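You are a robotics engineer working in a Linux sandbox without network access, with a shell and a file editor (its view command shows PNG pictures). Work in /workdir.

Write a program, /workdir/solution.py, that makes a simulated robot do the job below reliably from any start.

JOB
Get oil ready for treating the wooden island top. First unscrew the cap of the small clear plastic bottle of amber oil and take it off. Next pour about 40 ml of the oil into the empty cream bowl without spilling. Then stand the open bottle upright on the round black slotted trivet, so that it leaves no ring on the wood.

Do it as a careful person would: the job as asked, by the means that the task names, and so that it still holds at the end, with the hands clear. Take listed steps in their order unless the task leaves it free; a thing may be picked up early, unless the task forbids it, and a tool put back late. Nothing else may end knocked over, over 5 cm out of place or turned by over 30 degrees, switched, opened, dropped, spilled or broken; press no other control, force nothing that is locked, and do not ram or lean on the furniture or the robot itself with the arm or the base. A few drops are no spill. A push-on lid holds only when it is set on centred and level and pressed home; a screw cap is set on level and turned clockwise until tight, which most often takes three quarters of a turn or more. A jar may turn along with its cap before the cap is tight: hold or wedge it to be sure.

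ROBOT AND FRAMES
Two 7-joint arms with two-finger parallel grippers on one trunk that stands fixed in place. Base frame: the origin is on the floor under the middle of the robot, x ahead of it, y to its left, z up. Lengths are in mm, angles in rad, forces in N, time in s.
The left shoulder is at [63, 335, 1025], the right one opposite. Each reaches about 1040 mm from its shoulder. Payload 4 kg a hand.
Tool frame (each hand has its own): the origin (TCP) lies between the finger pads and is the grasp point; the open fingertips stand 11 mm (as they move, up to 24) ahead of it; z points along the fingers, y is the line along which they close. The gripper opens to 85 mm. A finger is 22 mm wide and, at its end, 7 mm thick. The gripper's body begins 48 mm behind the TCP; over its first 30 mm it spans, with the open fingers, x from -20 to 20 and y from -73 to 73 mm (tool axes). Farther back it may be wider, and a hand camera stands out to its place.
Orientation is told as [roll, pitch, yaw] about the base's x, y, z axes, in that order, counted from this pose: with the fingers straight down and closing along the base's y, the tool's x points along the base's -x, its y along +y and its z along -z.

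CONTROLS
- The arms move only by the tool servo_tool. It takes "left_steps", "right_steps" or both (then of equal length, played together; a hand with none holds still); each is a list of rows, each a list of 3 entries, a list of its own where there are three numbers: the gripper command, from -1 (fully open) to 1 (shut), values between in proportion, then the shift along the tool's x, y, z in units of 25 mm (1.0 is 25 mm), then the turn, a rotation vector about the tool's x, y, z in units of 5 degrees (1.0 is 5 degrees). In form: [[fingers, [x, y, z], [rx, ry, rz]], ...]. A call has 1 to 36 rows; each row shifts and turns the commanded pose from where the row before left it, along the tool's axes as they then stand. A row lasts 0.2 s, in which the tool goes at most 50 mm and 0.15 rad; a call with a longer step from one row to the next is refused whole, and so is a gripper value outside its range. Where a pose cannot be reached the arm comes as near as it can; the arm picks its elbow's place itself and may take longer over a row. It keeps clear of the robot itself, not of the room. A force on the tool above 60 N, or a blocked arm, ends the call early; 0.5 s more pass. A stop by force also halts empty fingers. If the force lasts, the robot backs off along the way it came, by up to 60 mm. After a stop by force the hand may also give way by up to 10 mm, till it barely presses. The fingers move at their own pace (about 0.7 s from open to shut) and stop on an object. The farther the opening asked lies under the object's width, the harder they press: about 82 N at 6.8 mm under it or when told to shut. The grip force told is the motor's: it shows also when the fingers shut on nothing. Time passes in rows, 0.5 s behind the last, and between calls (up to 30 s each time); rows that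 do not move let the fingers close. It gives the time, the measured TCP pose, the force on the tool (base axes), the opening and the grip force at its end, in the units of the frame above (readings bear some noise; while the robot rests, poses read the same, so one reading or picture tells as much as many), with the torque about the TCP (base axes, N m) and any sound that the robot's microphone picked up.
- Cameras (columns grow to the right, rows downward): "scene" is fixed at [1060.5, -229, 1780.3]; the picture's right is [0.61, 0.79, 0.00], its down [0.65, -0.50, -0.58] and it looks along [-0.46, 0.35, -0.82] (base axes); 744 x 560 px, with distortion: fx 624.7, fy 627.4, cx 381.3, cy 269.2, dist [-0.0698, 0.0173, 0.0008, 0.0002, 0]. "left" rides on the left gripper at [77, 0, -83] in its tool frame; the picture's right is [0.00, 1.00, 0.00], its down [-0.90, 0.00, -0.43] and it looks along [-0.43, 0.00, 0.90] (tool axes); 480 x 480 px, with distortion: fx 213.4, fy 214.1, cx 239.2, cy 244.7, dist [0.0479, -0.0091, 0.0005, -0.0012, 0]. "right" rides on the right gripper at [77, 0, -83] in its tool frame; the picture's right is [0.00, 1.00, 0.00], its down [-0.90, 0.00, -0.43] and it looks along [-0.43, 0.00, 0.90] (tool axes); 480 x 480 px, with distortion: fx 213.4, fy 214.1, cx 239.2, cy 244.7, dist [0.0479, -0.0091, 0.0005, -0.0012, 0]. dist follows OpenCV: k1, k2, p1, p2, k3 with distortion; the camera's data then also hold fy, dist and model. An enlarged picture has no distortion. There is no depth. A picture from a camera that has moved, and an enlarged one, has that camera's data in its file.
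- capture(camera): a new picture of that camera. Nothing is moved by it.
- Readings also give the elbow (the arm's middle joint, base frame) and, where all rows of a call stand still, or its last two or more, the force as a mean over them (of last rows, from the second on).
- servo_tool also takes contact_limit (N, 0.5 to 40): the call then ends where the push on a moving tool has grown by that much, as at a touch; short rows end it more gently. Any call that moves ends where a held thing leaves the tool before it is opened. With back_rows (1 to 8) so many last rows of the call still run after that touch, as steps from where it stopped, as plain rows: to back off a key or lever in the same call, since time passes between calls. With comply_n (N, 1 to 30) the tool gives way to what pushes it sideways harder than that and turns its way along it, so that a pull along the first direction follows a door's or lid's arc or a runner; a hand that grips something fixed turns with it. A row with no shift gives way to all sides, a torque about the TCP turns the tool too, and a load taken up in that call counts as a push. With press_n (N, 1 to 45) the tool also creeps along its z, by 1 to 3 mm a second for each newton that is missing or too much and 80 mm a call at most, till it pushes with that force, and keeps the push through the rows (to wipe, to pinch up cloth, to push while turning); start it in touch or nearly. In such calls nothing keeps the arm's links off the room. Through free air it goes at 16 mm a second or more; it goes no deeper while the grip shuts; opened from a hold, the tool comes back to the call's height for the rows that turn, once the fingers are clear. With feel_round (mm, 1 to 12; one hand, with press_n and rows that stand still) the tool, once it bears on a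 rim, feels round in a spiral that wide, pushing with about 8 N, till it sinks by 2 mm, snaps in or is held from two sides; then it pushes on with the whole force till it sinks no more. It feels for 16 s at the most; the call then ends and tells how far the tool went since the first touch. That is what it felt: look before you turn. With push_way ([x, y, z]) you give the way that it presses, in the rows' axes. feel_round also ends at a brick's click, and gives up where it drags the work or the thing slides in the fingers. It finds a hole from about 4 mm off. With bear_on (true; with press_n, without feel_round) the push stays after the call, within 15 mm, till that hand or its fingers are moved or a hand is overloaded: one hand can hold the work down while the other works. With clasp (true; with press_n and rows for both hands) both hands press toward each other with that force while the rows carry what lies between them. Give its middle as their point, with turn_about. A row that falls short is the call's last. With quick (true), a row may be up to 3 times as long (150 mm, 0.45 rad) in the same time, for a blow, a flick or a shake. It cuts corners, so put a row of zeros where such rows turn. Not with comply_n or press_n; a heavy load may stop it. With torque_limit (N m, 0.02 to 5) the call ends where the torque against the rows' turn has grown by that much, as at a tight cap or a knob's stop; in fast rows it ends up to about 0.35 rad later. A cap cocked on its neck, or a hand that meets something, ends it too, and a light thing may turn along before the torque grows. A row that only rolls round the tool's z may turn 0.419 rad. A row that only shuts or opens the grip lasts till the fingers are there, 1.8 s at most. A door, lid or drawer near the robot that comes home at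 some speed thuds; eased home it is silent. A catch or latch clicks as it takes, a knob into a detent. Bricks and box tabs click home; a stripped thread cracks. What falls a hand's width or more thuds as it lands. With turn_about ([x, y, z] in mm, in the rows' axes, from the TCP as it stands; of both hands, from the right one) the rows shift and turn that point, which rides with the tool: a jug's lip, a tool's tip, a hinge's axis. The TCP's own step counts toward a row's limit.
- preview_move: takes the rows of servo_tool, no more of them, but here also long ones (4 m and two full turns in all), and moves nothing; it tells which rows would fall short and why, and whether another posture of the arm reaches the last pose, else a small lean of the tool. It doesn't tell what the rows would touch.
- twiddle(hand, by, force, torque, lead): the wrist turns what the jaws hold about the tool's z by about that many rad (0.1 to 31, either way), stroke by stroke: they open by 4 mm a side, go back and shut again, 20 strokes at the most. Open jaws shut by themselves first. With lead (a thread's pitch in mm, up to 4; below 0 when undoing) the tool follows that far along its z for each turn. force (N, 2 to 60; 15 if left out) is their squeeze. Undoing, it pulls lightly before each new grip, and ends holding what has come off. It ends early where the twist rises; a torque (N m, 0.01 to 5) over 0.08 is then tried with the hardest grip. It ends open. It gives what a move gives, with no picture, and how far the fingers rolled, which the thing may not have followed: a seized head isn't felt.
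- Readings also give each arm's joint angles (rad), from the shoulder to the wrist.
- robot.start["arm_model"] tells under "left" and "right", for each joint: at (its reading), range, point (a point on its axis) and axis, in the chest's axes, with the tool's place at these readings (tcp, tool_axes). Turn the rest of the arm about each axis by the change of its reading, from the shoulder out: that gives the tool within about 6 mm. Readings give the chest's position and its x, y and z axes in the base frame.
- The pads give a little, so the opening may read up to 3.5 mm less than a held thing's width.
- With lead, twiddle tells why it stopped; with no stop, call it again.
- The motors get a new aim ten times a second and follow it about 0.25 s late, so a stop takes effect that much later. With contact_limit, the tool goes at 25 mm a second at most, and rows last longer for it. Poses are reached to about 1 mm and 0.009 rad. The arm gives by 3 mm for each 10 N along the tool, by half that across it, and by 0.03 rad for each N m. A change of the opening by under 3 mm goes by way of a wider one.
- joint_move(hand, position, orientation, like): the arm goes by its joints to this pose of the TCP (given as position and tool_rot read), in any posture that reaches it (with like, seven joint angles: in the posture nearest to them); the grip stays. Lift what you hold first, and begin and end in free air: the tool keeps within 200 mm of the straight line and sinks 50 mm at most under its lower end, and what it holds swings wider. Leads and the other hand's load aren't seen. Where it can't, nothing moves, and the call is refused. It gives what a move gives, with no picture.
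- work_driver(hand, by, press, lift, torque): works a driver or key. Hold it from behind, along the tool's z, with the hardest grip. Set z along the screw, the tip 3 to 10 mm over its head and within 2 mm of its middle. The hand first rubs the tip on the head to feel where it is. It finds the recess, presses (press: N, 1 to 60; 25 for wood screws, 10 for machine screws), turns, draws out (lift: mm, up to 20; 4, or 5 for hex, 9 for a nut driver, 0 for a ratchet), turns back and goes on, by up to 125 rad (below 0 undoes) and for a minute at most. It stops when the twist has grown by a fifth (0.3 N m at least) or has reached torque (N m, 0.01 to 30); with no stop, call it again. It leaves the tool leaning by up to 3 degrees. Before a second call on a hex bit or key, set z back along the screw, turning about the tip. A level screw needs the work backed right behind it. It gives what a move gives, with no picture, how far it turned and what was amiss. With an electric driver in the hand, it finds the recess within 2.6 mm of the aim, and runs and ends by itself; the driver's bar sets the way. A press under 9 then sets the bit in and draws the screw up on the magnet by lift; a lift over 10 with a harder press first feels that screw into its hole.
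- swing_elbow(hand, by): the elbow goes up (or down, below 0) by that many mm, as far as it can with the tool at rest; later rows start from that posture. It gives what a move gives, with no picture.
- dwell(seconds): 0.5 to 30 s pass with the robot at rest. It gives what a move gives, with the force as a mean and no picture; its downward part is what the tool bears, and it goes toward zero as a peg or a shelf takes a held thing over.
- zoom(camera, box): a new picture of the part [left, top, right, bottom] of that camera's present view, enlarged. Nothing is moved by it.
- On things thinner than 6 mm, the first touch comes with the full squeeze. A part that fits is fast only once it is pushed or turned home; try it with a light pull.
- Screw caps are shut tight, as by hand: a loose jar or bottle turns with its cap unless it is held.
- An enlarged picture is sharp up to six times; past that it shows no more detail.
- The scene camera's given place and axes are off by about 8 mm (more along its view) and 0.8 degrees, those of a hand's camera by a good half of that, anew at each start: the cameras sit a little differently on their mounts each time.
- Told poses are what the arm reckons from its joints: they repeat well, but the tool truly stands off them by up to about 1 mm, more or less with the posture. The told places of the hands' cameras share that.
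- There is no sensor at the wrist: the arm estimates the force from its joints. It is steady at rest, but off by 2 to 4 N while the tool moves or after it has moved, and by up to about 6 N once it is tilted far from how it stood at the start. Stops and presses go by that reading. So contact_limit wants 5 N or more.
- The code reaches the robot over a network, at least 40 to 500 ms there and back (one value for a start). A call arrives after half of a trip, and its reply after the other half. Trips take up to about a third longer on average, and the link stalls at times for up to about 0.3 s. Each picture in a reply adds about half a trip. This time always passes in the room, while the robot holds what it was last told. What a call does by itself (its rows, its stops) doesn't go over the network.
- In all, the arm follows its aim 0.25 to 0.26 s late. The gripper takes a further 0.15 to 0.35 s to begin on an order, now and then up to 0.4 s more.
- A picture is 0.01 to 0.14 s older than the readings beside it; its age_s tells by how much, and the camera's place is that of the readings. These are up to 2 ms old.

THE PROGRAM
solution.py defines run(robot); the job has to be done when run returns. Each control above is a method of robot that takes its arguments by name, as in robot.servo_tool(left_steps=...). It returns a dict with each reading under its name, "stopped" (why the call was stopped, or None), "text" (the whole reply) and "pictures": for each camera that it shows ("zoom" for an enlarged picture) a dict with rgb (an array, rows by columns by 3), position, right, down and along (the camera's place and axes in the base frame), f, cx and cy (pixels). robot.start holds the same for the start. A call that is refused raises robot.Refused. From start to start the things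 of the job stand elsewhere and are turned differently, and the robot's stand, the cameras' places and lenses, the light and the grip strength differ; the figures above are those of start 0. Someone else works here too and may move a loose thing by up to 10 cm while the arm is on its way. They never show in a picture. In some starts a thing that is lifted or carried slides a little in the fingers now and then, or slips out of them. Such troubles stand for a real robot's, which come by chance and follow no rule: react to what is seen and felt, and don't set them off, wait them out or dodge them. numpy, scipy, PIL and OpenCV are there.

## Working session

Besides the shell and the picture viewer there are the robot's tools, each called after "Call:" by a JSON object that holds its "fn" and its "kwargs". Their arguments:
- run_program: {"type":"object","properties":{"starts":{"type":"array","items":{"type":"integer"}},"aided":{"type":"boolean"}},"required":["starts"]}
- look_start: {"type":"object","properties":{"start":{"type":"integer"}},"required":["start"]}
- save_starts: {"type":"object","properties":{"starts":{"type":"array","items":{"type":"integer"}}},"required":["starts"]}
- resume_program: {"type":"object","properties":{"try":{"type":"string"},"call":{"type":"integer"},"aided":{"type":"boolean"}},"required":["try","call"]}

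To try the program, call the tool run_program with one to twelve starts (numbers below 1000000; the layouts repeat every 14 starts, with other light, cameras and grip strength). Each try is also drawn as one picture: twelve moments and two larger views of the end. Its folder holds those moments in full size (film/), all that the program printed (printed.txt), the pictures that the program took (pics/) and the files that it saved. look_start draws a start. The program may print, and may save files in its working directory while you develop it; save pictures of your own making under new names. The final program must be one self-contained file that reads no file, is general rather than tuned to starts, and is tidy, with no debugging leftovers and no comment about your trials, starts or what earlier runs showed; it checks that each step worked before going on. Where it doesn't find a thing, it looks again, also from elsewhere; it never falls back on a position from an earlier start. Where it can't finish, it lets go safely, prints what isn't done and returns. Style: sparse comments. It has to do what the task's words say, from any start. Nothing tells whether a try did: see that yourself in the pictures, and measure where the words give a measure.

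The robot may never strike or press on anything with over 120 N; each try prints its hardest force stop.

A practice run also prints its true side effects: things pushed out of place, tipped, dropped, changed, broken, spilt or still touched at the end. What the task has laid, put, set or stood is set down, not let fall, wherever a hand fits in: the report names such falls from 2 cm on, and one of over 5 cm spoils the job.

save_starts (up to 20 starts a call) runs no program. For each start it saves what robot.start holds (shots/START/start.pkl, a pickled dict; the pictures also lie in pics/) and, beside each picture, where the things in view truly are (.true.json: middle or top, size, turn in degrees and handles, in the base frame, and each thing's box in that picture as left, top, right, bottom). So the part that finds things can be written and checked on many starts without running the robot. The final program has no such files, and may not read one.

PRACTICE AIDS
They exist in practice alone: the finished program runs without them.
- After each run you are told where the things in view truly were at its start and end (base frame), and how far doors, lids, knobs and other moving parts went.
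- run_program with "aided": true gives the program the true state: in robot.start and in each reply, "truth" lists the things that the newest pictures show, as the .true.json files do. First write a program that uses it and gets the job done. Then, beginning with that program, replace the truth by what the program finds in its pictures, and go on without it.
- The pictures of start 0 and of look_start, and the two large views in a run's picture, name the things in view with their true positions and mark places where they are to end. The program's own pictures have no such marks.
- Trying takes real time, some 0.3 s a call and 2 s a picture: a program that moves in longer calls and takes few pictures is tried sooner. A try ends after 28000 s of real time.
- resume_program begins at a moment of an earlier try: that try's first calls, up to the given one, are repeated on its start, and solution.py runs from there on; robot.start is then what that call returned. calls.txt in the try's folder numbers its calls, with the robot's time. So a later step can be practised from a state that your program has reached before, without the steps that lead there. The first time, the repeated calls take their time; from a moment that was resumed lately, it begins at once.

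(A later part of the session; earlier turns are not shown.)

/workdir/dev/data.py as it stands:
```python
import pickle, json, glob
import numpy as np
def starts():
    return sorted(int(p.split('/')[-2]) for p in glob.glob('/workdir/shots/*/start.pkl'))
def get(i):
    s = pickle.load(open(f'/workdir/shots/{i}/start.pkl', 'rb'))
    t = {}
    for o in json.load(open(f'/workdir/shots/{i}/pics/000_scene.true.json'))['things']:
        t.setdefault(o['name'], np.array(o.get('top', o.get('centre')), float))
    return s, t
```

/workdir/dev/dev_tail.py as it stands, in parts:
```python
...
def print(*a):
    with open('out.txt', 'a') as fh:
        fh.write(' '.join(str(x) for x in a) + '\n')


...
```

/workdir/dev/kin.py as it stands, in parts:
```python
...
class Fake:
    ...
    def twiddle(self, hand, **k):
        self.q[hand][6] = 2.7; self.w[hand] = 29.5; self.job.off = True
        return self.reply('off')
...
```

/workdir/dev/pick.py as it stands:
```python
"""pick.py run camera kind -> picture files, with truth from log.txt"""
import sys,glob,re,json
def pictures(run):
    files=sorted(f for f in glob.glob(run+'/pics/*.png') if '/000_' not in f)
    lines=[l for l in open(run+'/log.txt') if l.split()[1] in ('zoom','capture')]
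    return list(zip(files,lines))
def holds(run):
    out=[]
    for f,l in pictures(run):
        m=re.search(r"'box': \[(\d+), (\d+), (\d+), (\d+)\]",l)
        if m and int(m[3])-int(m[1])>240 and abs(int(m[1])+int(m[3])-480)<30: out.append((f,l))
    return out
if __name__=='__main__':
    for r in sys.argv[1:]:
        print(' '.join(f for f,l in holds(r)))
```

Call:
{"fn": "run_program", "kwargs": {"starts": [147,148,150,151,152,153,154,155,156,157,158,159]}}

```text
start 147: the program ran to its end; ended at 263 s after 109 calls; force stops 0; side effects: none; picture: runs/038_start147/film.png
truly, at the start (base frame, mm): block oil bottle middle [792.0, 56.0, 989.0], turned 90.0 degrees; prep bowl middle [768.0, 413.0, 949.0], turned -23.0 degrees; trivet top [771.0, -254.0, 933.0], turned -25.0 degrees
truly, at the end (base frame, mm): block oil bottle middle [773.0, -254.0, 1007.0], turned 65.0 degrees; prep bowl middle [768.0, 413.0, 949.0], turned -23.0 degrees; trivet top [771.0, -254.0, 933.0], turned -25.0 degrees; lid middle [681.0, -91.0, 923.0], turned -108.0 degrees; trivet middle [771.0, -254.0, 924.0], turned -25.0 degrees; wooden spoon middle [605.0, -430.0, 923.0], turned 92.0 degrees; turner middle [635.0, -652.0, 1063.0], turned 90.0 degrees; kitchen scale middle [825.0, -500.0, 924.0], turned 90.0 degrees; egg middle [939.0, -9.0, 943.0], turned -132.0 degrees; egg bowl middle [935.0, 10.0, 949.0], turned 0.0 degrees; egg middle [939.0, 34.0, 944.0], turned -160.0 degrees; utensil crock middle [635.0, -710.0, 988.0], turned 0.0 degrees; kitchen scale tare button middle [911.0, -445.0, 934.0], slid to -0.0 (shut 0.0, open 2.0)
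truly, parts that move: gadget drawer slides from 0 (shut) to 470 (open) mm: 0 at the start, 0 to 0 on the way, 0 at the end; kitchen scale tare button slides from 0 (shut) to 2 (open) mm: -0 at the start, -0 to -0 on the way, -0 at the end; utensil drawer slides from 0 (shut) to 470 (open) mm: 0 at the start, 0 to 0 on the way, 0 at the end
Done: the cap is off, 38 ml are in the bowl and the bottle stands on the trivet.

start 148: the program ran to its end; ended at 315 s after 123 calls; force stops 0; side effects: none; picture: runs/038_start148/film.png
truly, at the start (base frame, mm): block oil bottle middle [661.0, 11.0, 989.0], turned 48.0 degrees; prep bowl middle [793.0, 387.0, 949.0], turned 113.0 degrees; trivet top [821.0, -220.0, 933.0], turned 31.0 degrees; lid middle [661.0, 11.0, 1058.0], turned 48.0 degrees
truly, at the end (base frame, mm): block oil bottle middle [820.0, -217.0, 1007.0], turned 69.0 degrees; prep bowl middle [793.0, 387.0, 949.0], turned 113.0 degrees; trivet top [821.0, -220.0, 933.0], turned 31.0 degrees; lid middle [678.0, -104.0, 923.0], turned -133.0 degrees; wooden spoon middle [646.0, -380.0, 923.0], turned 92.0 degrees; trivet middle [821.0, -220.0, 924.0], turned 31.0 degrees; turner middle [676.0, -602.0, 1063.0], turned 90.0 degrees; slotted spoon middle [655.0, -619.0, 1061.0], turned 97.0 degrees; wooden spatula middle [700.0, -628.0, 1051.0], turned 78.0 degrees; kitchen scale middle [866.0, -450.0, 924.0], turned 90.0 degrees; utensil crock middle [676.0, -660.0, 988.0], turned 0.0 degrees; egg middle [980.0, 41.0, 943.0], turned -132.0 degrees; egg bowl middle [976.0, 60.0, 949.0], turned 0.0 degrees; kitchen scale tare button middle [952.0, -395.0, 934.0], slid to -0.0 (shut 0.0, open 2.0); egg middle [980.0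, 84.0, 944.0], turned -160.0 degrees
truly, parts that move: gadget drawer slides from 0 (shut) to 470 (open) mm: 0 at the start, 0 to 0 on the way, 0 at the end; kitchen scale tare button slides from 0 (shut) to 2 (open) mm: -0 at the start, -0 to -0 on the way, -0 at the end; cloth drawer slides from 0 (shut) to 470 (open) mm: 0 at the start, 0 to 0 on the way, 0 at the end
Done: the cap is off, 42 ml are in the bowl and the bottle stands on the trivet.

start 150: the program ran to its end; ended at 244 s after 105 calls; force stops 0; side effects: none; picture: runs/038_start150/film.png
truly, at the start (base frame, mm): block oil bottle middle [682.0, 154.0, 989.0], turned -47.0 degrees; prep bowl middle [692.0, 314.0, 949.0], turned -48.0 degrees; trivet top [740.0, -76.0, 933.0], turned 80.0 degrees; lid middle [682.0, 154.0, 1058.0], turned -47.0 degrees
truly, at the end (base frame, mm): block oil bottle middle [741.0, -73.0, 1007.0], turned -77.0 degrees; prep bowl middle [692.0, 314.0, 949.0], turned -48.0 degrees; trivet top [740.0, -76.0, 933.0], turned 80.0 degrees; trivet middle [740.0, -76.0, 924.0], turned 80.0 degrees; lid middle [628.0, -375.0, 923.0], turned 65.0 degrees; wooden spoon middle [680.0, -367.0, 923.0], turned 92.0 degrees; gadget drawer middle [806.0, 96.0, 769.0], slid to 0.0 (shut 0.0, open 470.0); egg middle [1014.0, 54.0, 943.0], turned -132.0 degrees; egg bowl middle [1010.0, 73.0, 949.0], turned 0.0 degrees
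truly, parts that move: gadget drawer slides from 0 (shut) to 470 (open) mm: 0 at the start, 0 to 0 on the way, 0 at the end; kitchen scale tare button slides from 0 (shut) to 2 (open) mm: -0 at the start, -0 to -0 on the way, -0 at the end
Done: the cap is off, 41 ml are in the bowl and the bottle stands on the trivet.

start 151: the program ran to its end; ended at 214 s after 101 calls; force stops 0; side effects: none; picture: runs/038_start151/film.png
truly, at the start (base frame, mm): block oil bottle middle [634.0, -63.0, 989.0], turned 89.0 degrees; prep bowl middle [916.0, 249.0, 949.0], turned 163.0 degrees; trivet top [789.0, -28.0, 933.0], turned 83.0 degrees; lid middle [634.0, -63.0, 1058.0], turned 89.0 degrees
truly, at the end (base frame, mm): block oil bottle middle [789.0, -29.0, 1007.0], turned 108.0 degrees; prep bowl middle [916.0, 249.0, 949.0], turned 163.0 degrees; trivet top [789.0, -28.0, 933.0], turned 83.0 degrees; trivet middle [789.0, -28.0, 924.0], turned 83.0 degrees; lid middle [713.0, -195.0, 923.0], turned -90.0 degrees; wooden spoon middle [745.0, -430.0, 923.0], turned 92.0 degrees; gadget drawer middle [806.0, 96.0, 769.0], slid to 0.0 (shut 0.0, open 470.0)
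truly, parts that move: gadget drawer slides from 0 (shut) to 470 (open) mm: 0 at the start, 0 to 0 on the way, 0 at the end; kitchen scale tare button slides from 0 (shut) to 2 (open) mm: -0 at the start, -0 to -0 on the way, -0 at the end; cloth drawer slides from 0 (shut) to 470 (open) mm: 0 at the start, 0 to 0 on the way, 0 at the end
Starting the step anew: the right hand lost what it held.
The cap is off, but it fell instead of being set down.
Done: the cap is off, 38 ml are in the bowl and the bottle stands on the trivet.

start 152: the program ran to its end; ended at 220 s after 111 calls; force stops 0; side effects: none; picture: runs/038_start152/film.png
truly, at the start (base frame, mm): block oil bottle middle [693.0, -14.0, 989.0], turned 105.0 degrees; prep bowl middle [792.0, 234.0, 949.0], turned 170.0 degrees; trivet top [778.0, -250.0, 933.0], turned -14.0 degrees; lid middle [693.0, -14.0, 1058.0], turned 105.0 degrees
truly, at the end (base frame, mm): block oil bottle middle [776.0, -255.0, 1007.0], turned 96.0 degrees; prep bowl middle [792.0, 234.0, 949.0], turned 170.0 degrees; trivet top [778.0, -250.0, 933.0], turned -14.0 degrees; trivet middle [778.0, -250.0, 924.0], turned -14.0 degrees; lid middle [664.0, -347.0, 923.0], turned -103.0 degrees; wooden spoon middle [614.0, -430.0, 923.0], turned 92.0 degrees; turner middle [644.0, -652.0, 1063.0], turned 90.0 degrees; slotted spoon middle [623.0, -669.0, 1061.0], turned 97.0 degrees; egg middle [948.0, -9.0, 943.0], turned -132.0 degrees; wooden spatula middle [668.0, -678.0, 1051.0], turned 78.0 degrees; egg bowl middle [944.0, 10.0, 949.0], turned 0.0 degrees; egg middle [948.0, 34.0, 944.0], turned -160.0 degrees; kitchen scale tare button middle [920.0, -445.0, 934.0], slid to -0.0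 (shut 0.0, open 2.0); kitchen scale middle [834.0, -500.0, 924.0], turned 90.0 degrees
truly, parts that move: gadget drawer slides from 0 (shut) to 470 (open) mm: 0 at the start, 0 to 0 on the way, 0 at the end; kitchen scale tare button slides from 0 (shut) to 2 (open) mm: -0 at the start, -0 to -0 on the way, -0 at the end; cloth drawer slides from 0 (shut) to 470 (open) mm: 0 at the start, 0 to 0 on the way, 0 at the end
Done: the cap is off, 39 ml are in the bowl and the bottle stands on the trivet.

start 153: the program ran to its end; ended at 251 s after 103 calls; force stops 0; side effects: none; picture: runs/038_start153/film.png
truly, at the start (base frame, mm): block oil bottle middle [834.0, 206.0, 989.0], turned -63.0 degrees; prep bowl middle [670.0, 338.0, 949.0], turned -39.0 degrees; trivet top [780.0, -33.0, 933.0], turned 78.0 degrees; trivet middle [780.0, -33.0, 924.0], turned 78.0 degrees; wooden spoon middle [680.0, -311.0, 923.0], turned 92.0 degrees
truly, at the end (base frame, mm): block oil bottle middle [783.0, -32.0, 1007.0], turned -102.0 degrees; prep bowl middle [670.0, 338.0, 949.0], turned -39.0 degrees; trivet top [780.0, -33.0, 933.0], turned 78.0 degrees; lid middle [643.0, -40.0, 923.0], turned 69.0 degrees; trivet middle [780.0, -33.0, 924.0], turned 78.0 degrees; wooden spoon middle [680.0, -311.0, 923.0], turned 92.0 degrees; gadget drawer middle [806.0, 146.0, 769.0], slid to 0.0 (shut 0.0, open 470.0); egg middle [1014.0, 110.0, 943.0], turned -132.0 degrees; egg bowl middle [1010.0, 129.0, 949.0], turned 0.0 degrees; kitchen scale middle [900.0, -381.0, 924.0], turned 90.0 degrees; egg middle [1014.0, 153.0, 944.0], turned -160.0 degrees
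truly, parts that move: gadget drawer slides from 0 (shut) to 470 (open) mm: 0 at the start, 0 to 0 on the way, 0 at the end; kitchen scale tare button slides from 0 (shut) to 2 (open) mm: -0 at the start, -0 to -0 on the way, -0 at the end
Done: the cap is off, 42 ml are in the bowl and the bottle stands on the trivet.

start 154: the program ran to its end; ended at 216 s after 107 calls; force stops 0; side effects: none; picture: runs/038_start154/film.png
truly, at the start (base frame, mm): block oil bottle middle [705.0, 40.0, 989.0], turned 25.0 degrees; prep bowl middle [792.0, 242.0, 949.0], turned 68.0 degrees; trivet top [817.0, -116.0, 933.0], turned -90.0 degrees; lid middle [705.0, 40.0, 1058.0], turned 25.0 degrees
truly, at the end (base frame, mm): block oil bottle middle [815.0, -116.0, 1007.0], turned 19.0 degrees; prep bowl middle [792.0, 242.0, 949.0], turned 68.0 degrees; trivet top [817.0, -116.0, 933.0], turned -90.0 degrees; trivet middle [817.0, -116.0, 924.0], turned -90.0 degrees; lid middle [690.0, -376.0, 923.0], turned 167.0 degrees; wooden spoon middle [780.0, -380.0, 923.0], turned 92.0 degrees; turner middle [810.0, -602.0, 1063.0], turned 90.0 degrees; slotted spoon middle [789.0, -619.0, 1061.0], turned 97.0 degrees; wooden spatula middle [834.0, -628.0, 1051.0], turned 78.0 degrees
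truly, parts that move: gadget drawer slides from 0 (shut) to 470 (open) mm: 0 at the start, 0 to 0 on the way, 0 at the end; cloth drawer slides from 0 (shut) to 470 (open) mm: 0 at the start, 0 to 0 on the way, 0 at the end; kitchen scale tare button slides from 0 (shut) to 2 (open) mm: -0 at the start, -0 to -0 on the way, -0 at the end
Done: the cap is off, 39 ml are in the bowl and the bottle stands on the trivet.

start 155: the program ran to its end; ended at 213 s after 103 calls; force stops 0; side effects: none; picture: runs/038_start155/film.png
truly, at the start (base frame, mm): block oil bottle middle [791.0, 75.0, 989.0], turned 22.0 degrees; prep bowl middle [742.0, 266.0, 949.0], turned 129.0 degrees; trivet top [829.0, -95.0, 933.0], turned 172.0 degrees
truly, at the end (base frame, mm): block oil bottle middle [824.0, -94.0, 1007.0], turned 16.0 degrees; prep bowl middle [742.0, 266.0, 949.0], turned 129.0 degrees; trivet top [829.0, -95.0, 933.0], turned 172.0 degrees; lid middle [704.0, -237.0, 923.0], turned 167.0 degrees; trivet middle [829.0, -95.0, 924.0], turned 172.0 degrees; wooden spoon middle [777.0, -430.0, 923.0], turned 92.0 degrees; gadget drawer middle [806.0, 96.0, 769.0], slid to 0.0 (shut 0.0, open 470.0); turner middle [807.0, -652.0, 1063.0], turned 90.0 degrees; slotted spoon middle [786.0, -669.0, 1061.0], turned 97.0 degrees
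truly, parts that move: gadget drawer slides from 0 (shut) to 470 (open) mm: 0 at the start, 0 to 0 on the way, 0 at the end; cloth drawer slides from 0 (shut) to 470 (open) mm: 0 at the start, 0 to 0 on the way, 0 at the end; kitchen scale tare button slides from 0 (shut) to 2 (open) mm: -0 at the start, -0 to -0 on the way, -0 at the end
Done: the cap is off, 37 ml are in the bowl and the bottle stands on the trivet.

start 156: the program ran to its end; ended at 223 s after 106 calls; force stops 0; side effects: none; picture: runs/038_start156/film.png
truly, at the start (base frame, mm): block oil bottle middle [865.0, -81.0, 989.0], turned 175.0 degrees; prep bowl middle [758.0, 234.0, 949.0], turned 123.0 degrees; trivet top [836.0, -236.0, 933.0], turned -16.0 degrees
truly, at the end (base frame, mm): block oil bottle middle [838.0, -234.0, 1007.0], turned -93.0 degrees; prep bowl middle [758.0, 234.0, 949.0], turned 123.0 degrees; trivet top [836.0, -236.0, 933.0], turned -16.0 degrees; lid middle [838.0, -234.0, 1080.0], turned -106.0 degrees; trivet middle [836.0, -236.0, 924.0], turned -16.0 degrees; wooden spoon middle [680.0, -399.0, 923.0], turned 92.0 degrees; kitchen scale middle [900.0, -469.0, 924.0], turned 90.0 degrees; egg middle [1014.0, 22.0, 943.0], turned -132.0 degrees; egg bowl middle [1010.0, 41.0, 949.0], turned 0.0 degrees; egg middle [1014.0, 65.0, 944.0], turned -160.0 degrees; turner middle [710.0, -621.0, 1063.0], turned 90.0 degrees; kitchen scale tare button middle [986.0, -414.0, 934.0], slid to -0.0 (shut 0.0, open 2.0); slotted spoon middle [689.0, -638.0, 1061.0], turned 97.0 degrees; gadget drawer middle [806.0, 96.0, 769.0], slid to 0.0 (shut 0.0, open 470.0)
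truly, parts that move: kitchen scale tare button slides from 0 (shut) to 2 (open) mm: -0 at the start, -0 to -0 on the way, -0 at the end; gadget drawer slides from 0 (shut) to 470 (open) mm: 0 at the start, 0 to 0 on the way, 0 at the end; cloth drawer slides from 0 (shut) to 470 (open) mm: 0 at the start, 0 to 0 on the way, 0 at the end
The cap is off, but it fell instead of being set down.
Stopped: too little oil shows in the bowl. Not done: pour the oil; stand the bottle on the trivet.

start 157: the program ran to its end; ended at 226 s after 101 calls; force stops 0; side effects: none; picture: runs/038_start157/film.png
truly, at the start (base frame, mm): block oil bottle middle [653.0, 59.0, 989.0], turned 127.0 degrees; prep bowl middle [807.0, 292.0, 949.0], turned 112.0 degrees; trivet top [864.0, -102.0, 933.0], turned -43.0 degrees; lid middle [653.0, 59.0, 1058.0], turned 127.0 degrees
truly, at the end (base frame, mm): block oil bottle middle [863.0, -105.0, 1007.0], turned 141.0 degrees; prep bowl middle [807.0, 292.0, 949.0], turned 112.0 degrees; trivet top [864.0, -102.0, 933.0], turned -43.0 degrees; trivet middle [864.0, -102.0, 924.0], turned -43.0 degrees; lid middle [699.0, -188.0, 923.0], turned -55.0 degrees; wooden spoon middle [768.0, -430.0, 923.0], turned 92.0 degrees; gadget drawer middle [806.0, 96.0, 769.0], slid to 0.0 (shut 0.0, open 470.0); egg bowl middle [1098.0, 10.0, 949.0], turned 0.0 degrees; egg middle [1102.0, -9.0, 943.0], turned -132.0 degrees; egg middle [1102.0, 34.0, 944.0], turned -160.0 degrees; turner middle [798.0, -652.0, 1063.0], turned 90.0 degrees
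truly, parts that move: gadget drawer slides from 0 (shut) to 470 (open) mm: 0 at the start, 0 to 0 on the way, 0 at the end; cloth drawer slides from 0 (shut) to 470 (open) mm: 0 at the start, 0 to 0 on the way, 0 at the end; kitchen scale tare button slides from 0 (shut) to 2 (open) mm: -0 at the start, -0 to -0 on the way, -0 at the end
Done: the cap is off, 40 ml are in the bowl and the bottle stands on the trivet.

start 158: the program ran to its end; ended at 268 s after 106 calls; force stops 0; side effects: none; picture: runs/038_start158/film.png
truly, at the start (base frame, mm): block oil bottle middle [752.0, -106.0, 989.0], turned 88.0 degrees; prep bowl middle [930.0, 343.0, 949.0], turned 67.0 degrees; trivet top [945.0, -219.0, 933.0], turned 169.0 degrees
truly, at the end (base frame, mm): block oil bottle middle [927.0, -206.0, 1007.0], turned 89.0 degrees; prep bowl middle [930.0, 343.0, 949.0], turned 67.0 degrees; trivet top [945.0, -219.0, 933.0], turned 169.0 degrees; lid middle [695.0, -152.0, 923.0], turned -103.0 degrees; trivet middle [945.0, -219.0, 924.0], turned 169.0 degrees; wooden spoon middle [774.0, -430.0, 923.0], turned 92.0 degrees; turner middle [804.0, -652.0, 1063.0], turned 90.0 degrees; slotted spoon middle [783.0, -669.0, 1061.0], turned 97.0 degrees; wooden spatula middle [828.0, -678.0, 1051.0], turned 78.0 degrees; kitchen scale middle [994.0, -500.0, 924.0], turned 90.0 degrees; egg middle [1108.0, -9.0, 943.0], turned -132.0 degrees; egg bowl middle [1104.0, 10.0, 949.0], turned 0.0 degrees; egg middle [1108.0, 34.0, 944.0], turned -160.0 degrees; utensil crock middle [804.0, -710.0, 988.0], turned 0.0 degrees; kitchen scale tare button middle [1080.0, -445.0, 934.0], slid to -0.0 (shut 0.0, open 2.0); cloth drawer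 middle [810.0, -532.0, 770.0], slid to 0.0 (shut 0.0, open 470.0)
truly, parts that move: gadget drawer slides from 0 (shut) to 470 (open) mm: 0 at the start, 0 to 0 on the way, 0 at the end; cloth drawer slides from 0 (shut) to 470 (open) mm: 0 at the start, 0 to 0 on the way, 0 at the end; kitchen scale tare button slides from 0 (shut) to 2 (open) mm: -0 at the start, -0 to -0 on the way, -0 at the end
Done: the cap is off, 40 ml are in the bowl and the bottle stands on the trivet.

start 159: the program ran to its end; ended at 244 s after 107 calls; force stops 0; side effects: none; picture: runs/038_start159/film.png
truly, at the start (base frame, mm): block oil bottle middle [758.0, -54.0, 989.0], turned 84.0 degrees; prep bowl middle [685.0, 187.0, 949.0], turned 126.0 degrees; trivet top [940.0, -305.0, 933.0], turned -179.0 degrees; lid middle [758.0, -54.0, 1058.0], turned 84.0 degrees
truly, at the end (base frame, mm): block oil bottle middle [941.0, -306.0, 1007.0], turned 77.0 degrees; prep bowl middle [685.0, 187.0, 949.0], turned 126.0 degrees; trivet top [940.0, -305.0, 933.0], turned -179.0 degrees; wooden spoon middle [739.0, -430.0, 923.0], turned 92.0 degrees; trivet middle [940.0, -305.0, 924.0], turned -179.0 degrees; egg middle [1073.0, -9.0, 943.0], turned -132.0 degrees; egg bowl middle [1069.0, 10.0, 949.0], turned 0.0 degrees; kitchen scale middle [959.0, -500.0, 924.0], turned 90.0 degrees; egg middle [1073.0, 34.0, 944.0], turned -160.0 degrees; kitchen scale tare button middle [1045.0, -445.0, 934.0], slid to -0.0 (shut 0.0, open 2.0)
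truly, parts that move: gadget drawer slides from 0 (shut) to 470 (open) mm: 0 at the start, 0 to 0 on the way, 0 at the end; kitchen scale tare button slides from 0 (shut) to 2 (open) mm: -0 at the start, -0 to -0 on the way, -0 at the end; cloth drawer slides from 0 (shut) to 470 (open) mm: 0 at the start, 0 to 0 on the way, 0 at the end
Done: the cap is off, 42 ml are in the bowl and the bottle stands on the trivet.
```

```bash
cd /workdir/runs; ls 038_start156 038_start156/pics | head -70; sed -n 1,45p 038_start156/calls.txt | cut -c1-260
```

```text
038_start156:
calls.txt
film
film.png
pics
printed.txt
solution.py

038_start156/pics:
000_left.json
000_left.png
000_right.json
000_right.png
000_scene.json
000_scene.png
009_right.json
009_right.png
010_zoom.json
010_zoom.png
012_zoom.json
012_zoom.png
015_zoom.json
015_zoom.png
017_zoom.json
017_zoom.png
019_zoom.json
019_zoom.png
021_zoom.json
021_zoom.png
024_zoom.json
024_zoom.png
026_zoom.json
026_zoom.png
034_zoom.json
034_zoom.png
040_zoom.json
040_zoom.png
045_zoom.json
045_zoom.png
046_zoom.json
046_zoom.png
048_zoom.json
048_zoom.png
051_zoom.json
051_zoom.png
052_zoom.json
052_zoom.png
055_zoom.json
055_zoom.png
058_zoom.json
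058_zoom.png
060_zoom.json
060_zoom.png
062_zoom.json
062_zoom.png
065_zoom.json
065_zoom.png
067_zoom.json
067_zoom.png
070_zoom.json
070_zoom.png
072_zoom.json
072_zoom.png
074_zoom.json
074_zoom.png
077_zoom.json
077_zoom.png
079_zoom.json
079_zoom.png
081_zoom.json
1 3.5 s servo_tool
2 6.7 s servo_tool
3 9.3 s servo_tool
4 10.1 s servo_tool
5 13.5 s servo_tool
6 14.3 s servo_tool
7 14.4 s capture
8 14.7 s zoom
9 17.0 s servo_tool
10 17.1 s zoom
11 18.6 s servo_tool
12 18.7 s zoom
13 20.0 s servo_tool
14 20.1 s zoom
15 22.2 s servo_tool
16 22.3 s zoom
17 23.5 s servo_tool
18 23.6 s zoom
19 25.8 s servo_tool
20 25.8 s zoom
21 29.4 s servo_tool
22 29.5 s zoom
23 32.9 s servo_tool
24 34.2 s servo_tool
25 89.8 s twiddle
26 90.9 s servo_tool
27 92.5 s servo_tool
28 92.6 s zoom
29 95.1 s servo_tool
30 97.1 s servo_tool
31 101.5 s servo_tool
32 101.5 s zoom
33 104.0 s servo_tool
34 107.6 s servo_tool
35 109.3 s servo_tool
36 109.4 s zoom
37 109.6 s zoom
38 110.7 s servo_tool
39 110.7 s zoom
40 116.8 s servo_tool
41 116.9 s zoom
42 117.3 s zoom
43 119.3 s servo_tool
44 120.9 s servo_tool
45 120.9 s zoom
```

```bash
cd /workdir/runs; sed -n 24,50p 038_start151/calls.txt | cut -c1-300
```

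```text
24 32.4 s servo_tool
25 32.6 s zoom
26 36.8 s servo_tool
27 39.2 s servo_tool
28 67.0 s twiddle
29 70.3 s servo_tool
30 70.5 s zoom
31 75.8 s servo_tool
32 79.5 s servo_tool
33 85.3 s servo_tool
34 85.5 s zoom
35 86.7 s servo_tool
36 86.8 s capture
37 89.8 s servo_tool
38 92.0 s servo_tool
39 93.0 s servo_tool
40 93.9 s servo_tool
41 94.0 s zoom
42 98.6 s servo_tool
43 99.5 s servo_tool
44 104.5 s servo_tool
45 104.7 s zoom
46 105.0 s zoom
47 105.9 s servo_tool
48 106.1 s zoom
49 112.1 s servo_tool
50 112.3 s zoom
```

```bash
cd /workdir/dev; cat mont.py | head -20; python3 mont.py /tmp/m.png 3 400 ../runs/038_start156/pics/0{21,24,26,34,40}_zoom.png ../runs/038_start156/film/$(ls ../runs/038_start156/film | sed -n 3p); ls ../runs/038_start156/film; cat dev_resume.py
```

```text
import sys, glob
from PIL import Image, ImageDraw
def mont(files, out, cols=4, w=480):
    ims=[Image.open(f).convert('RGB') for f in files]
    ims=[i.resize((w,int(i.height*w/i.width)),Image.LANCZOS) for i in ims]
    h=max(i.height for i in ims)
    rows=(len(ims)+cols-1)//cols
    W=Image.new('RGB',(w*min(cols,len(ims)),h*rows))
    for k,(i,f) in enumerate(zip(ims,files)):
        ImageDraw.Draw(i).text((3,3),f.split('/')[-1],fill=(255,0,255))
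        W.paste(i,((k%cols)*w,(k//cols)*h))
    W.save(out)
if __name__=='__main__':
    mont(sys.argv[4:],sys.argv[1],int(sys.argv[2]),int(sys.argv[3]))
00_0s.png
01_14s.png
02_26s.png
03_33s.png
04_95s.png
05_108s.png
06_126s.png
07_141s.png
08_161s.png
09_173s.png
10_201s.png
11_223s.png


def _resumed(robot, n):
    import pickle
    start = pickle.load(open('/workdir/shots/%d/start.pkl' % n, 'rb'))
    now = dict(robot.start)
    robot.start = start
    job = Job(robot)
    job.arms[0].readings.update(now)
    return job
```

View /tmp/m.png

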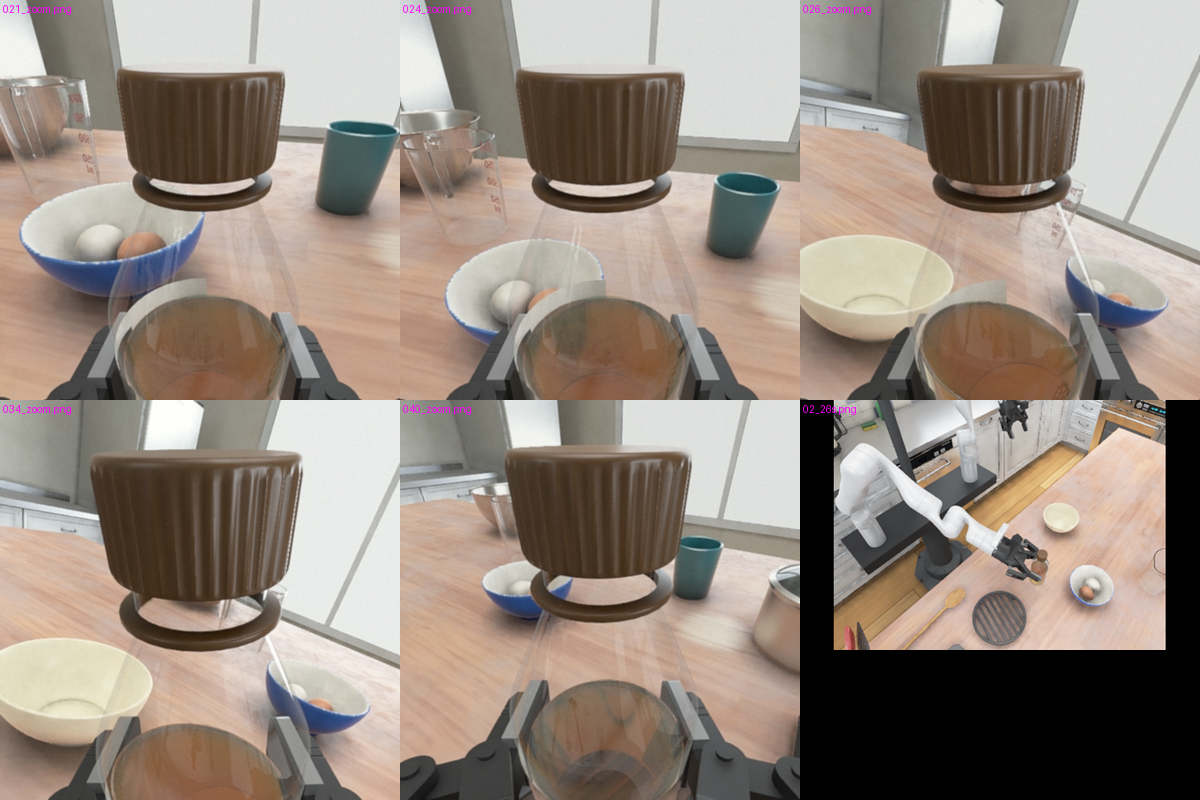

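```bash
cd /workdir/dev; cat > ../solution.py <<'E'
import numpy as np
def show(r):
    print({k: r[k] for k in ('time','left_position','left_tool_rot','left_width','left_force','right_position','right_tool_rot','right_width','right_force','right_grip_force','stopped')})
    print([(o['name'], o.get('top', o.get('centre')), o.get('tilt')) for o in r.get('truth') or [] if o['name'] in ('block oil bottle', 'lid')])
def run(robot):
    show(robot.start)
    r = robot.capture(camera='left'); print([(o['name'], o.get('top', o.get('centre')), o.get('tilt')) for o in r.get('truth') or [] if o['name'] in ('block oil bottle', 'lid')])
    robot.capture(camera='right')
    r = robot.twiddle(hand='right', by=-12, force=40, torque=2.0, lead=-3)
    show(r); print(r['text'][:900])
    r = robot.capture(camera='left'); print([(o['name'], o.get('top', o.get('centre')), o.get('tilt')) for o in r.get('truth') or [] if o['name'] in ('block oil bottle', 'lid')])
    robot.capture(camera='right')
E
```

```text
(no output)
```

Call:
{"fn": "resume_program", "kwargs": {"try": "038_start156", "call": 24, "aided": true}}

```text
start 156: the program ran to its end; ended at 48 s after 5 calls; force stops 0; side effects: block oil is still touched; picture: runs/039_start156/film.png
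truly, at the start (base frame, mm): block oil bottle middle [865.0, -81.0, 989.0], turned 175.0 degrees; prep bowl middle [758.0, 234.0, 949.0], turned 123.0 degrees; trivet top [836.0, -236.0, 933.0], turned -16.0 degrees
truly, at the end (base frame, mm): block oil bottle middle [646.0, 31.0, 1081.0], turned -173.0 degrees; prep bowl middle [758.0, 234.0, 949.0], turned 123.0 degrees; trivet top [836.0, -236.0, 933.0], turned -16.0 degrees; lid middle [655.0, -8.0, 1137.0], turned -173.0 degrees; trivet middle [836.0, -236.0, 924.0], turned -16.0 degrees; egg bowl middle [1010.0, 41.0, 949.0], turned 0.0 degrees; egg middle [1014.0, 22.0, 943.0], turned -132.0 degrees; egg middle [1014.0, 65.0, 944.0], turned -160.0 degrees; wooden spoon middle [680.0, -399.0, 923.0], turned 92.0 degrees
truly, parts that move: kitchen scale tare button slides from 0 (shut) to 2 (open) mm: -0 at the start, -0 to -0 on the way, -0 at the end; gadget drawer slides from 0 (shut) to 470 (open) mm: 0 at the start, 0 to 0 on the way, 0 at the end
{'time': 34.2, 'left_position': [624.8, 53.5, 1163.1], 'left_tool_rot': [-0.002, 0.312, 2.676], 'left_width': 48.4, 'left_force': [2.2, -1.2, 1.5], 'right_position': [648.4, 38.3, 1075.1], 'right_tool_rot': [1.396, 1.298, -1.208], 'right_width': 52.8, 'right_force': [3.6, -0.8, -2.5], 'right_grip_force': 48.5, 'stopped': None}
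[('block oil bottle', [648.0, 40.0, 1082.0], 18), ('lid', [629.0, 50.0, 1149.0], 18)]
[('block oil bottle', [648.0, 40.0, 1082.0], 18), ('lid', [629.0, 50.0, 1149.0], 18)]
{'time': 47.7, 'left_position': [625.0, 53.7, 1163.5], 'left_tool_rot': [-0.002, 0.312, 2.676], 'left_width': 48.4, 'left_force': [0.8, -0.7, 0.2], 'right_position': [643.0, 34.4, 1074.5], 'right_tool_rot': [-1.484, 0.967, 2.178], 'right_width': 52.8, 'right_force': [3.8, -1.6, -1.4], 'right_grip_force': 81.4, 'stopped': 'it has come off its thread and is still held'}
[('block oil bottle', [646.0, 31.0, 1081.0], 36), ('lid', [655.0, -8.0, 1137.0], 36)]
time: 47.7
left_position: [625.0, 53.7, 1163.5]
left_tool_rot: [-0.002, 0.312, 2.676]
left_force: [0.8, -0.7, 0.2]
left_torque: [0.12, 0.07, -0.26]
left_width: 48.4
left_grip_force: 0.1
left_joint angles: [0.572, 0.578, 0.305, 0.744, -0.202, 1.525, 0.101]
left_elbow: [257.9, 208.9, 1375.9]
right_position: [643.0, 34.4, 1074.5]
right_tool_rot: [-1.484, 0.967, 2.178]
right_force: [3.8, -1.6, -1.4]
right_torque: [-0.11, -0.16, 0.62]
right_width: 52.8
right_grip_force: 81.4
right_joint angles: [1.084, 2.054, 2.508, 2.096, 0.215, -1.449, 3.068]
right_elbow: [248.1, -10.0, 826.0]
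chest position: [0.1, 0.1, 1024.9]
chest axes: [[1.0, 0.0, 0.0], [0.0, 1.0, 0.0], [0.0, 0.0, 1.0]]
fingers rolled: -5.411
strokes: 2
stopped: it has come off its thread and is still held
[('block oil bottle', [646.0, 31.0, 1081.0], 36), ('lid', [655.0, -8.0, 1137.0], 36)]
```

```bash
cd /workdir/dev; sed -i "s/hand='right'/hand='left'/; s/print(r\['text'\]\[:900\])/print(r['text'][-200:])/; s/camera='left'/camera='XX'/g; s/camera='right'/camera='left'/g; s/camera='XX'/camera='right'/g" ../solution.py; cat ../solution.py | tail -9
```

```text
    print([(o['name'], o.get('top', o.get('centre')), o.get('tilt')) for o in r.get('truth') or [] if o['name'] in ('block oil bottle', 'lid')])
def run(robot):
    show(robot.start)
    r = robot.capture(camera='right'); print([(o['name'], o.get('top', o.get('centre')), o.get('tilt')) for o in r.get('truth') or [] if o['name'] in ('block oil bottle', 'lid')])
    robot.capture(camera='left')
    r = robot.twiddle(hand='left', by=-12, force=40, torque=2.0, lead=-3)
    show(r); print(r['text'][-200:])
    r = robot.capture(camera='right'); print([(o['name'], o.get('top', o.get('centre')), o.get('tilt')) for o in r.get('truth') or [] if o['name'] in ('block oil bottle', 'lid')])
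    robot.capture(camera='left')
```

Call:
{"fn": "resume_program", "kwargs": {"try": "038_start156", "call": 24, "aided": true}}

```text
start 156: the program ran to its end; ended at 62 s after 5 calls; force stops 0; side effects: block oil is still touched; block oil/cap is still touched; picture: runs/040_start156/film.png
truly, at the start (base frame, mm): block oil bottle middle [865.0, -81.0, 989.0], turned 175.0 degrees; prep bowl middle [758.0, 234.0, 949.0], turned 123.0 degrees; trivet top [836.0, -236.0, 933.0], turned -16.0 degrees
truly, at the end (base frame, mm): block oil bottle middle [647.0, 41.0, 1083.0], turned -161.0 degrees; prep bowl middle [758.0, 234.0, 949.0], turned 123.0 degrees; trivet top [836.0, -236.0, 933.0], turned -16.0 degrees; lid middle [625.0, 52.0, 1157.0], turned -177.0 degrees; gadget drawer middle [806.0, 96.0, 769.0], slid to 0.0 (shut 0.0, open 470.0); trivet middle [836.0, -236.0, 924.0], turned -16.0 degrees; egg bowl middle [1010.0, 41.0, 949.0], turned 0.0 degrees; egg middle [1014.0, 22.0, 943.0], turned -132.0 degrees; egg middle [1014.0, 65.0, 944.0], turned -160.0 degrees; wooden spoon middle [680.0, -399.0, 923.0], turned 92.0 degrees
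truly, parts that move: gadget drawer slides from 0 (shut) to 470 (open) mm: 0 at the start, 0 to 0 on the way, 0 at the end
{'time': 34.2, 'left_position': [624.8, 53.5, 1163.1], 'left_tool_rot': [-0.002, 0.312, 2.676], 'left_width': 48.4, 'left_force': [2.2, -1.2, 1.5], 'right_position': [648.4, 38.3, 1075.1], 'right_tool_rot': [1.396, 1.298, -1.208], 'right_width': 52.8, 'right_force': [3.6, -0.8, -2.5], 'right_grip_force': 48.5, 'stopped': None}
[('block oil bottle', [648.0, 40.0, 1082.0], 18), ('lid', [629.0, 50.0, 1149.0], 18)]
[('block oil bottle', [648.0, 40.0, 1082.0], 18), ('lid', [629.0, 50.0, 1149.0], 18)]
{'time': 61.4, 'left_position': [620.1, 54.7, 1171.4], 'left_tool_rot': [0.053, -0.305, -0.644], 'left_width': 29.5, 'left_force': [1.7, -0.2, -0.5], 'right_position': [647.7, 39.1, 1075.9], 'right_tool_rot': [1.426, 1.295, -1.178], 'right_width': 51.6, 'right_force': [2.8, 0.9, -1.6], 'right_grip_force': 41.8, 'stopped': 'it has come off its thread and is still held'}
[('block oil bottle', [647.0, 41.0, 1083.0], 18), ('lid', [625.0, 52.0, 1157.0], 18)]
44.8, 1363.0]
chest position: [0.1, 0.1, 1024.9]
chest axes: [[1.0, 0.0, 0.0], [0.0, 1.0, 0.0], [0.0, 0.0, 1.0]]
fingers rolled: -6.109
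strokes: 3
stopped: it has come off its thread and is still held
[('block oil bottle', [647.0, 41.0, 1083.0], 18), ('lid', [625.0, 52.0, 1157.0], 18)]
```

```bash
cd /workdir/dev; cat > ../solution.py <<'E'
import numpy as np
def show(r):
    print({k: r[k] for k in ('time','left_position','left_tool_rot','left_width','left_force','left_grip_force','right_position','right_tool_rot','right_width','right_force','right_grip_force','stopped')})
    print([(o['name'], o.get('top', o.get('centre')), o.get('tilt')) for o in r.get('truth') or [] if o['name'] in ('block oil bottle', 'lid')])
def run(robot):
    show(robot.start); print(robot.start['text'][-250:])
    r = robot.capture(camera='right'); print([(o['name'], o.get('top', o.get('centre')), o.get('tilt')) for o in r.get('truth') or [] if o['name'] in ('block oil bottle', 'lid')])
    robot.capture(camera='left')
E
```

```text
(no output)
```

Call:
{"fn": "resume_program", "kwargs": {"try": "038_start156", "call": 25, "aided": true}}

```text
start 156: the program ran to its end; ended at 90 s after 2 calls; force stops 0; side effects: block oil is still touched; picture: runs/041_start156/film.png
truly, at the start (base frame, mm): block oil bottle middle [865.0, -81.0, 989.0], turned 175.0 degrees; prep bowl middle [758.0, 234.0, 949.0], turned 123.0 degrees; trivet top [836.0, -236.0, 933.0], turned -16.0 degrees
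truly, at the end (base frame, mm): block oil bottle middle [639.0, 35.0, 1081.0], turned -68.0 degrees; prep bowl middle [758.0, 234.0, 949.0], turned 123.0 degrees; trivet top [836.0, -236.0, 933.0], turned -16.0 degrees; lid middle [618.0, 45.0, 1150.0], turned -82.0 degrees; trivet middle [836.0, -236.0, 924.0], turned -16.0 degrees; egg bowl middle [1010.0, 41.0, 949.0], turned 0.0 degrees; egg middle [1014.0, 22.0, 943.0], turned -132.0 degrees; egg middle [1014.0, 65.0, 944.0], turned -160.0 degrees; wooden spoon middle [680.0, -399.0, 923.0], turned 92.0 degrees
{'time': 89.8, 'left_position': [619.1, 53.3, 1167.0], 'left_tool_rot': [0.304, 0.059, -2.25], 'left_width': 43.6, 'left_force': [1.0, 0.2, 0.1], 'left_grip_force': 0.0, 'right_position': [648.0, 38.7, 1075.8], 'right_tool_rot': [1.405, 1.297, -1.197], 'right_width': 53.2, 'right_force': [3.5, 0.5, -1.6], 'right_grip_force': 43.6, 'stopped': 'it turns too hard, or the strokes slip, at about 1.61 N m'}
[('block oil bottle', [639.0, 35.0, 1081.0], 18), ('lid', [618.0, 45.0, 1150.0], 18)]
1.066, 0.489]
right_elbow: [295.1, -246.0, 1364.0]
chest position: [0.1, 0.1, 1024.9]
chest axes: [[1.0, 0.0, 0.0], [0.0, 1.0, 0.0], [0.0, 0.0, 1.0]]
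fingers rolled: -7.103
strokes: 5
stopped: it turns too hard, or the strokes slip, at about 1.61 N m
[('block oil bottle', [639.0, 35.0, 1081.0], 18), ('lid', [618.0, 45.0, 1150.0], 18)]
```

```bash
cd /workdir/dev; cat hold_data.py; cat t_hold3.py | head -50; ls ../runs | sed 's/_start.*//' | uniq -c | tr '\n' ' '; cat ../runs/038_start156/pics/034_zoom.json; head -30 ../runs/021_start129/log.txt | cut -c1-170 | tail -9
```

```text
from sol import *
from data import get
import pick, cam, glob, pickle
def cases(pattern='../runs/01[3-9]_start*'):
    for run in sorted(glob.glob(pattern)):
        i=int(run.split('start')[1]); s,_=get(i); cal={}; mount={}
        for side in ('left','right'):
            v=View(s['pictures'][side]); tcp=np.array(s[side+'_position']); axes=Rotation.from_euler('xyz',s[side+'_tool_rot']).as_matrix()@FINGERS_DOWN
            cal[side]=camera_error(v,tcp,axes); mount[side]=((v.eye-tcp)@axes, v.axes@axes)
        for f,l in pick.holds(run):
            t=dict((a,(np.array(b),c)) for a,b,c in eval(l[l.index(']}')+2:]))
            side='left' if "'left'" in l else 'right'
            p=cam.load(f); v=View(p); axes=v.axes.T@mount[side][1]; tcp=v.eye-axes@mount[side][0]; v.eye+=axes@cal[side]
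            capped='lid' in t and abs(np.linalg.norm(t['lid'][0]-t['block oil bottle'][0])-69)<3
            c,tilt=t['block oil bottle']
            if capped:
                a=(t['lid'][0]-c)@axes; dip=math.atan2(-a[2],a[0])
            else:
                ds=np.arange(4,30,0.1)*DEG; tl=np.array([math.acos(min((axes@facing(0,d)[2])[2],1))/DEG for d in ds]); dip=ds[np.argmin(abs(tl-tilt)+0.02*abs(ds/DEG-13))]
            ring=(c-tcp)@axes+(RING_HEIGHT-74)*facing(0,dip)[2]
            yield i,f,p,v,tcp,axes,capped,ring,dip
import sys, json, re, glob, numpy as np, multiprocessing
from PIL import Image
from sol import *
import pick
np.set_printoptions(precision=1, suppress=True, linewidth=170)
def load(p):
    d=json.load(open(p[:-4]+'.json')); d['rgb']=np.array(Image.open(p).convert('RGB')); return d
def one(run):
    out=open(run+'/out.txt').read()
    side=out.split()[1]
    errs=[np.array([float(x) for x in m.split(',')]) for m in re.findall(r'array\(\[([^\]]*)\]',out.split('\n')[0])]
    err=errs[0 if side=='left' else 1]
    p0=load(run+'/pics/000_%s.png'%side); C=np.array([p0['right'],p0['down'],p0['along']])@FINGERS_DOWN  # camera axes in the tool frame
    holds=[l for l in out.split('\n') if l.startswith('  hold')]
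    pics=[f for f,l in pick.holds(run) if side in l]
    res=[]
    if len(holds)!=len(pics): return run,'count',len(holds),len(pics)
    opened=False
    for k in range(1,len(holds)):
        prev=[float(x) for x in re.findall(r'-?\d+\.?\d*',holds[k-1].split("['")[0])]; now=[float(x) for x in re.findall(r'-?\d+\.?\d*',holds[k].split("['")[0])]
        if holds[k].count("'")==4: opened=True
        if not opened: continue
        p=load(pics[k]); axes=np.array([p['right'],p['down'],p['along']]).T@C
        tcp=np.array(p['position'])-axes@CAMERA_ON_TOOL
        r,d,s=fit_held_neck(View(p,axes@err),ring_outline,tcp,axes,np.array(prev[:3]),prev[3]*DEG)
        if np.abs(r-now[:3]).max()>1.0 or np.abs(r-prev[:3]).max()>2.5: res.append('   %s prev %s was %s now %s %.1f %.2f'%(pics[k][-12:-9],prev,now,r,d/DEG,s))
    return run,'\n'+'\n'.join(res)
if __name__=='__main__':
    for r in multiprocessing.Pool().map(one,sorted(glob.glob('/workdir/runs/020_*')+glob.glob('/workdir/runs/019_*'))): print(*[str(x).rstrip() for x in r])
      1 002       1 003       1 004       1 005       1 006       1 007       1 008       1 009       1 012      12 013       3 014      12 015      12 016      12 017       1 018      12 019      12 020      12 021      12 022       1 024       1 025       1 026       1 027       1 028       1 029       1 030       1 031       8 032       4 033       4 034       1 035       8 036       6 037      12 038       1 039       1 040       1 041 {"position": [568.4, 16.6, 1153.9], "right": [0.4971, -0.8255, 0.267], "down": [-0.2818, -0.4447, -0.8502], "along": [0.8206, 0.3474, -0.4537], "f": 372.2, "cx": 252.1, "cy": 334.7, "age_s": 0.047}22 servo_tool t=37.5 left [560.8, 151.4, 1129.5] q=[0.178, 0.154, 0.319, 2.18, 1.319, -0.925, -0.85] F=[3.9, -4.4, -5.8] w=85.1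 None | []
23 capture {'camera': 'left'} []
24 zoom {'camera': 'left', 'box': [195, 201, 275, 281]} []
25 servo_tool t=41.0 left [569.9, 146.0, 1006.0] q=[0.127, 0.585, 0.309, 2.354, 0.96, -1.363, -0.286] F=[4.4, -3.3, -3.5] w=85.1 None | []
26 zoom {'camera': 'left', 'box': [188, 96, 284, 192]} []
27 servo_tool t=43.4 left [621.9, 91.9, 990.9] q=[0.255, 0.668, 0.26, 2.194, 0.801, -1.258, -0.332] F=[4.1, -4.3, -5.1] w=85.1 None | []
28 zoom {'camera': 'left', 'box': [153, 67, 311, 225]} []
29 servo_tool t=45.4 left [654.2, 60.9, 981.0] q=[0.304, 0.724, 0.229, 2.079, 0.737, -1.183, -0.356] F=[4.2, -3.2, -3.8] w=85.1 None | []
30 zoom {'camera': 'left', 'box': [96, 12, 371, 287]} []
```

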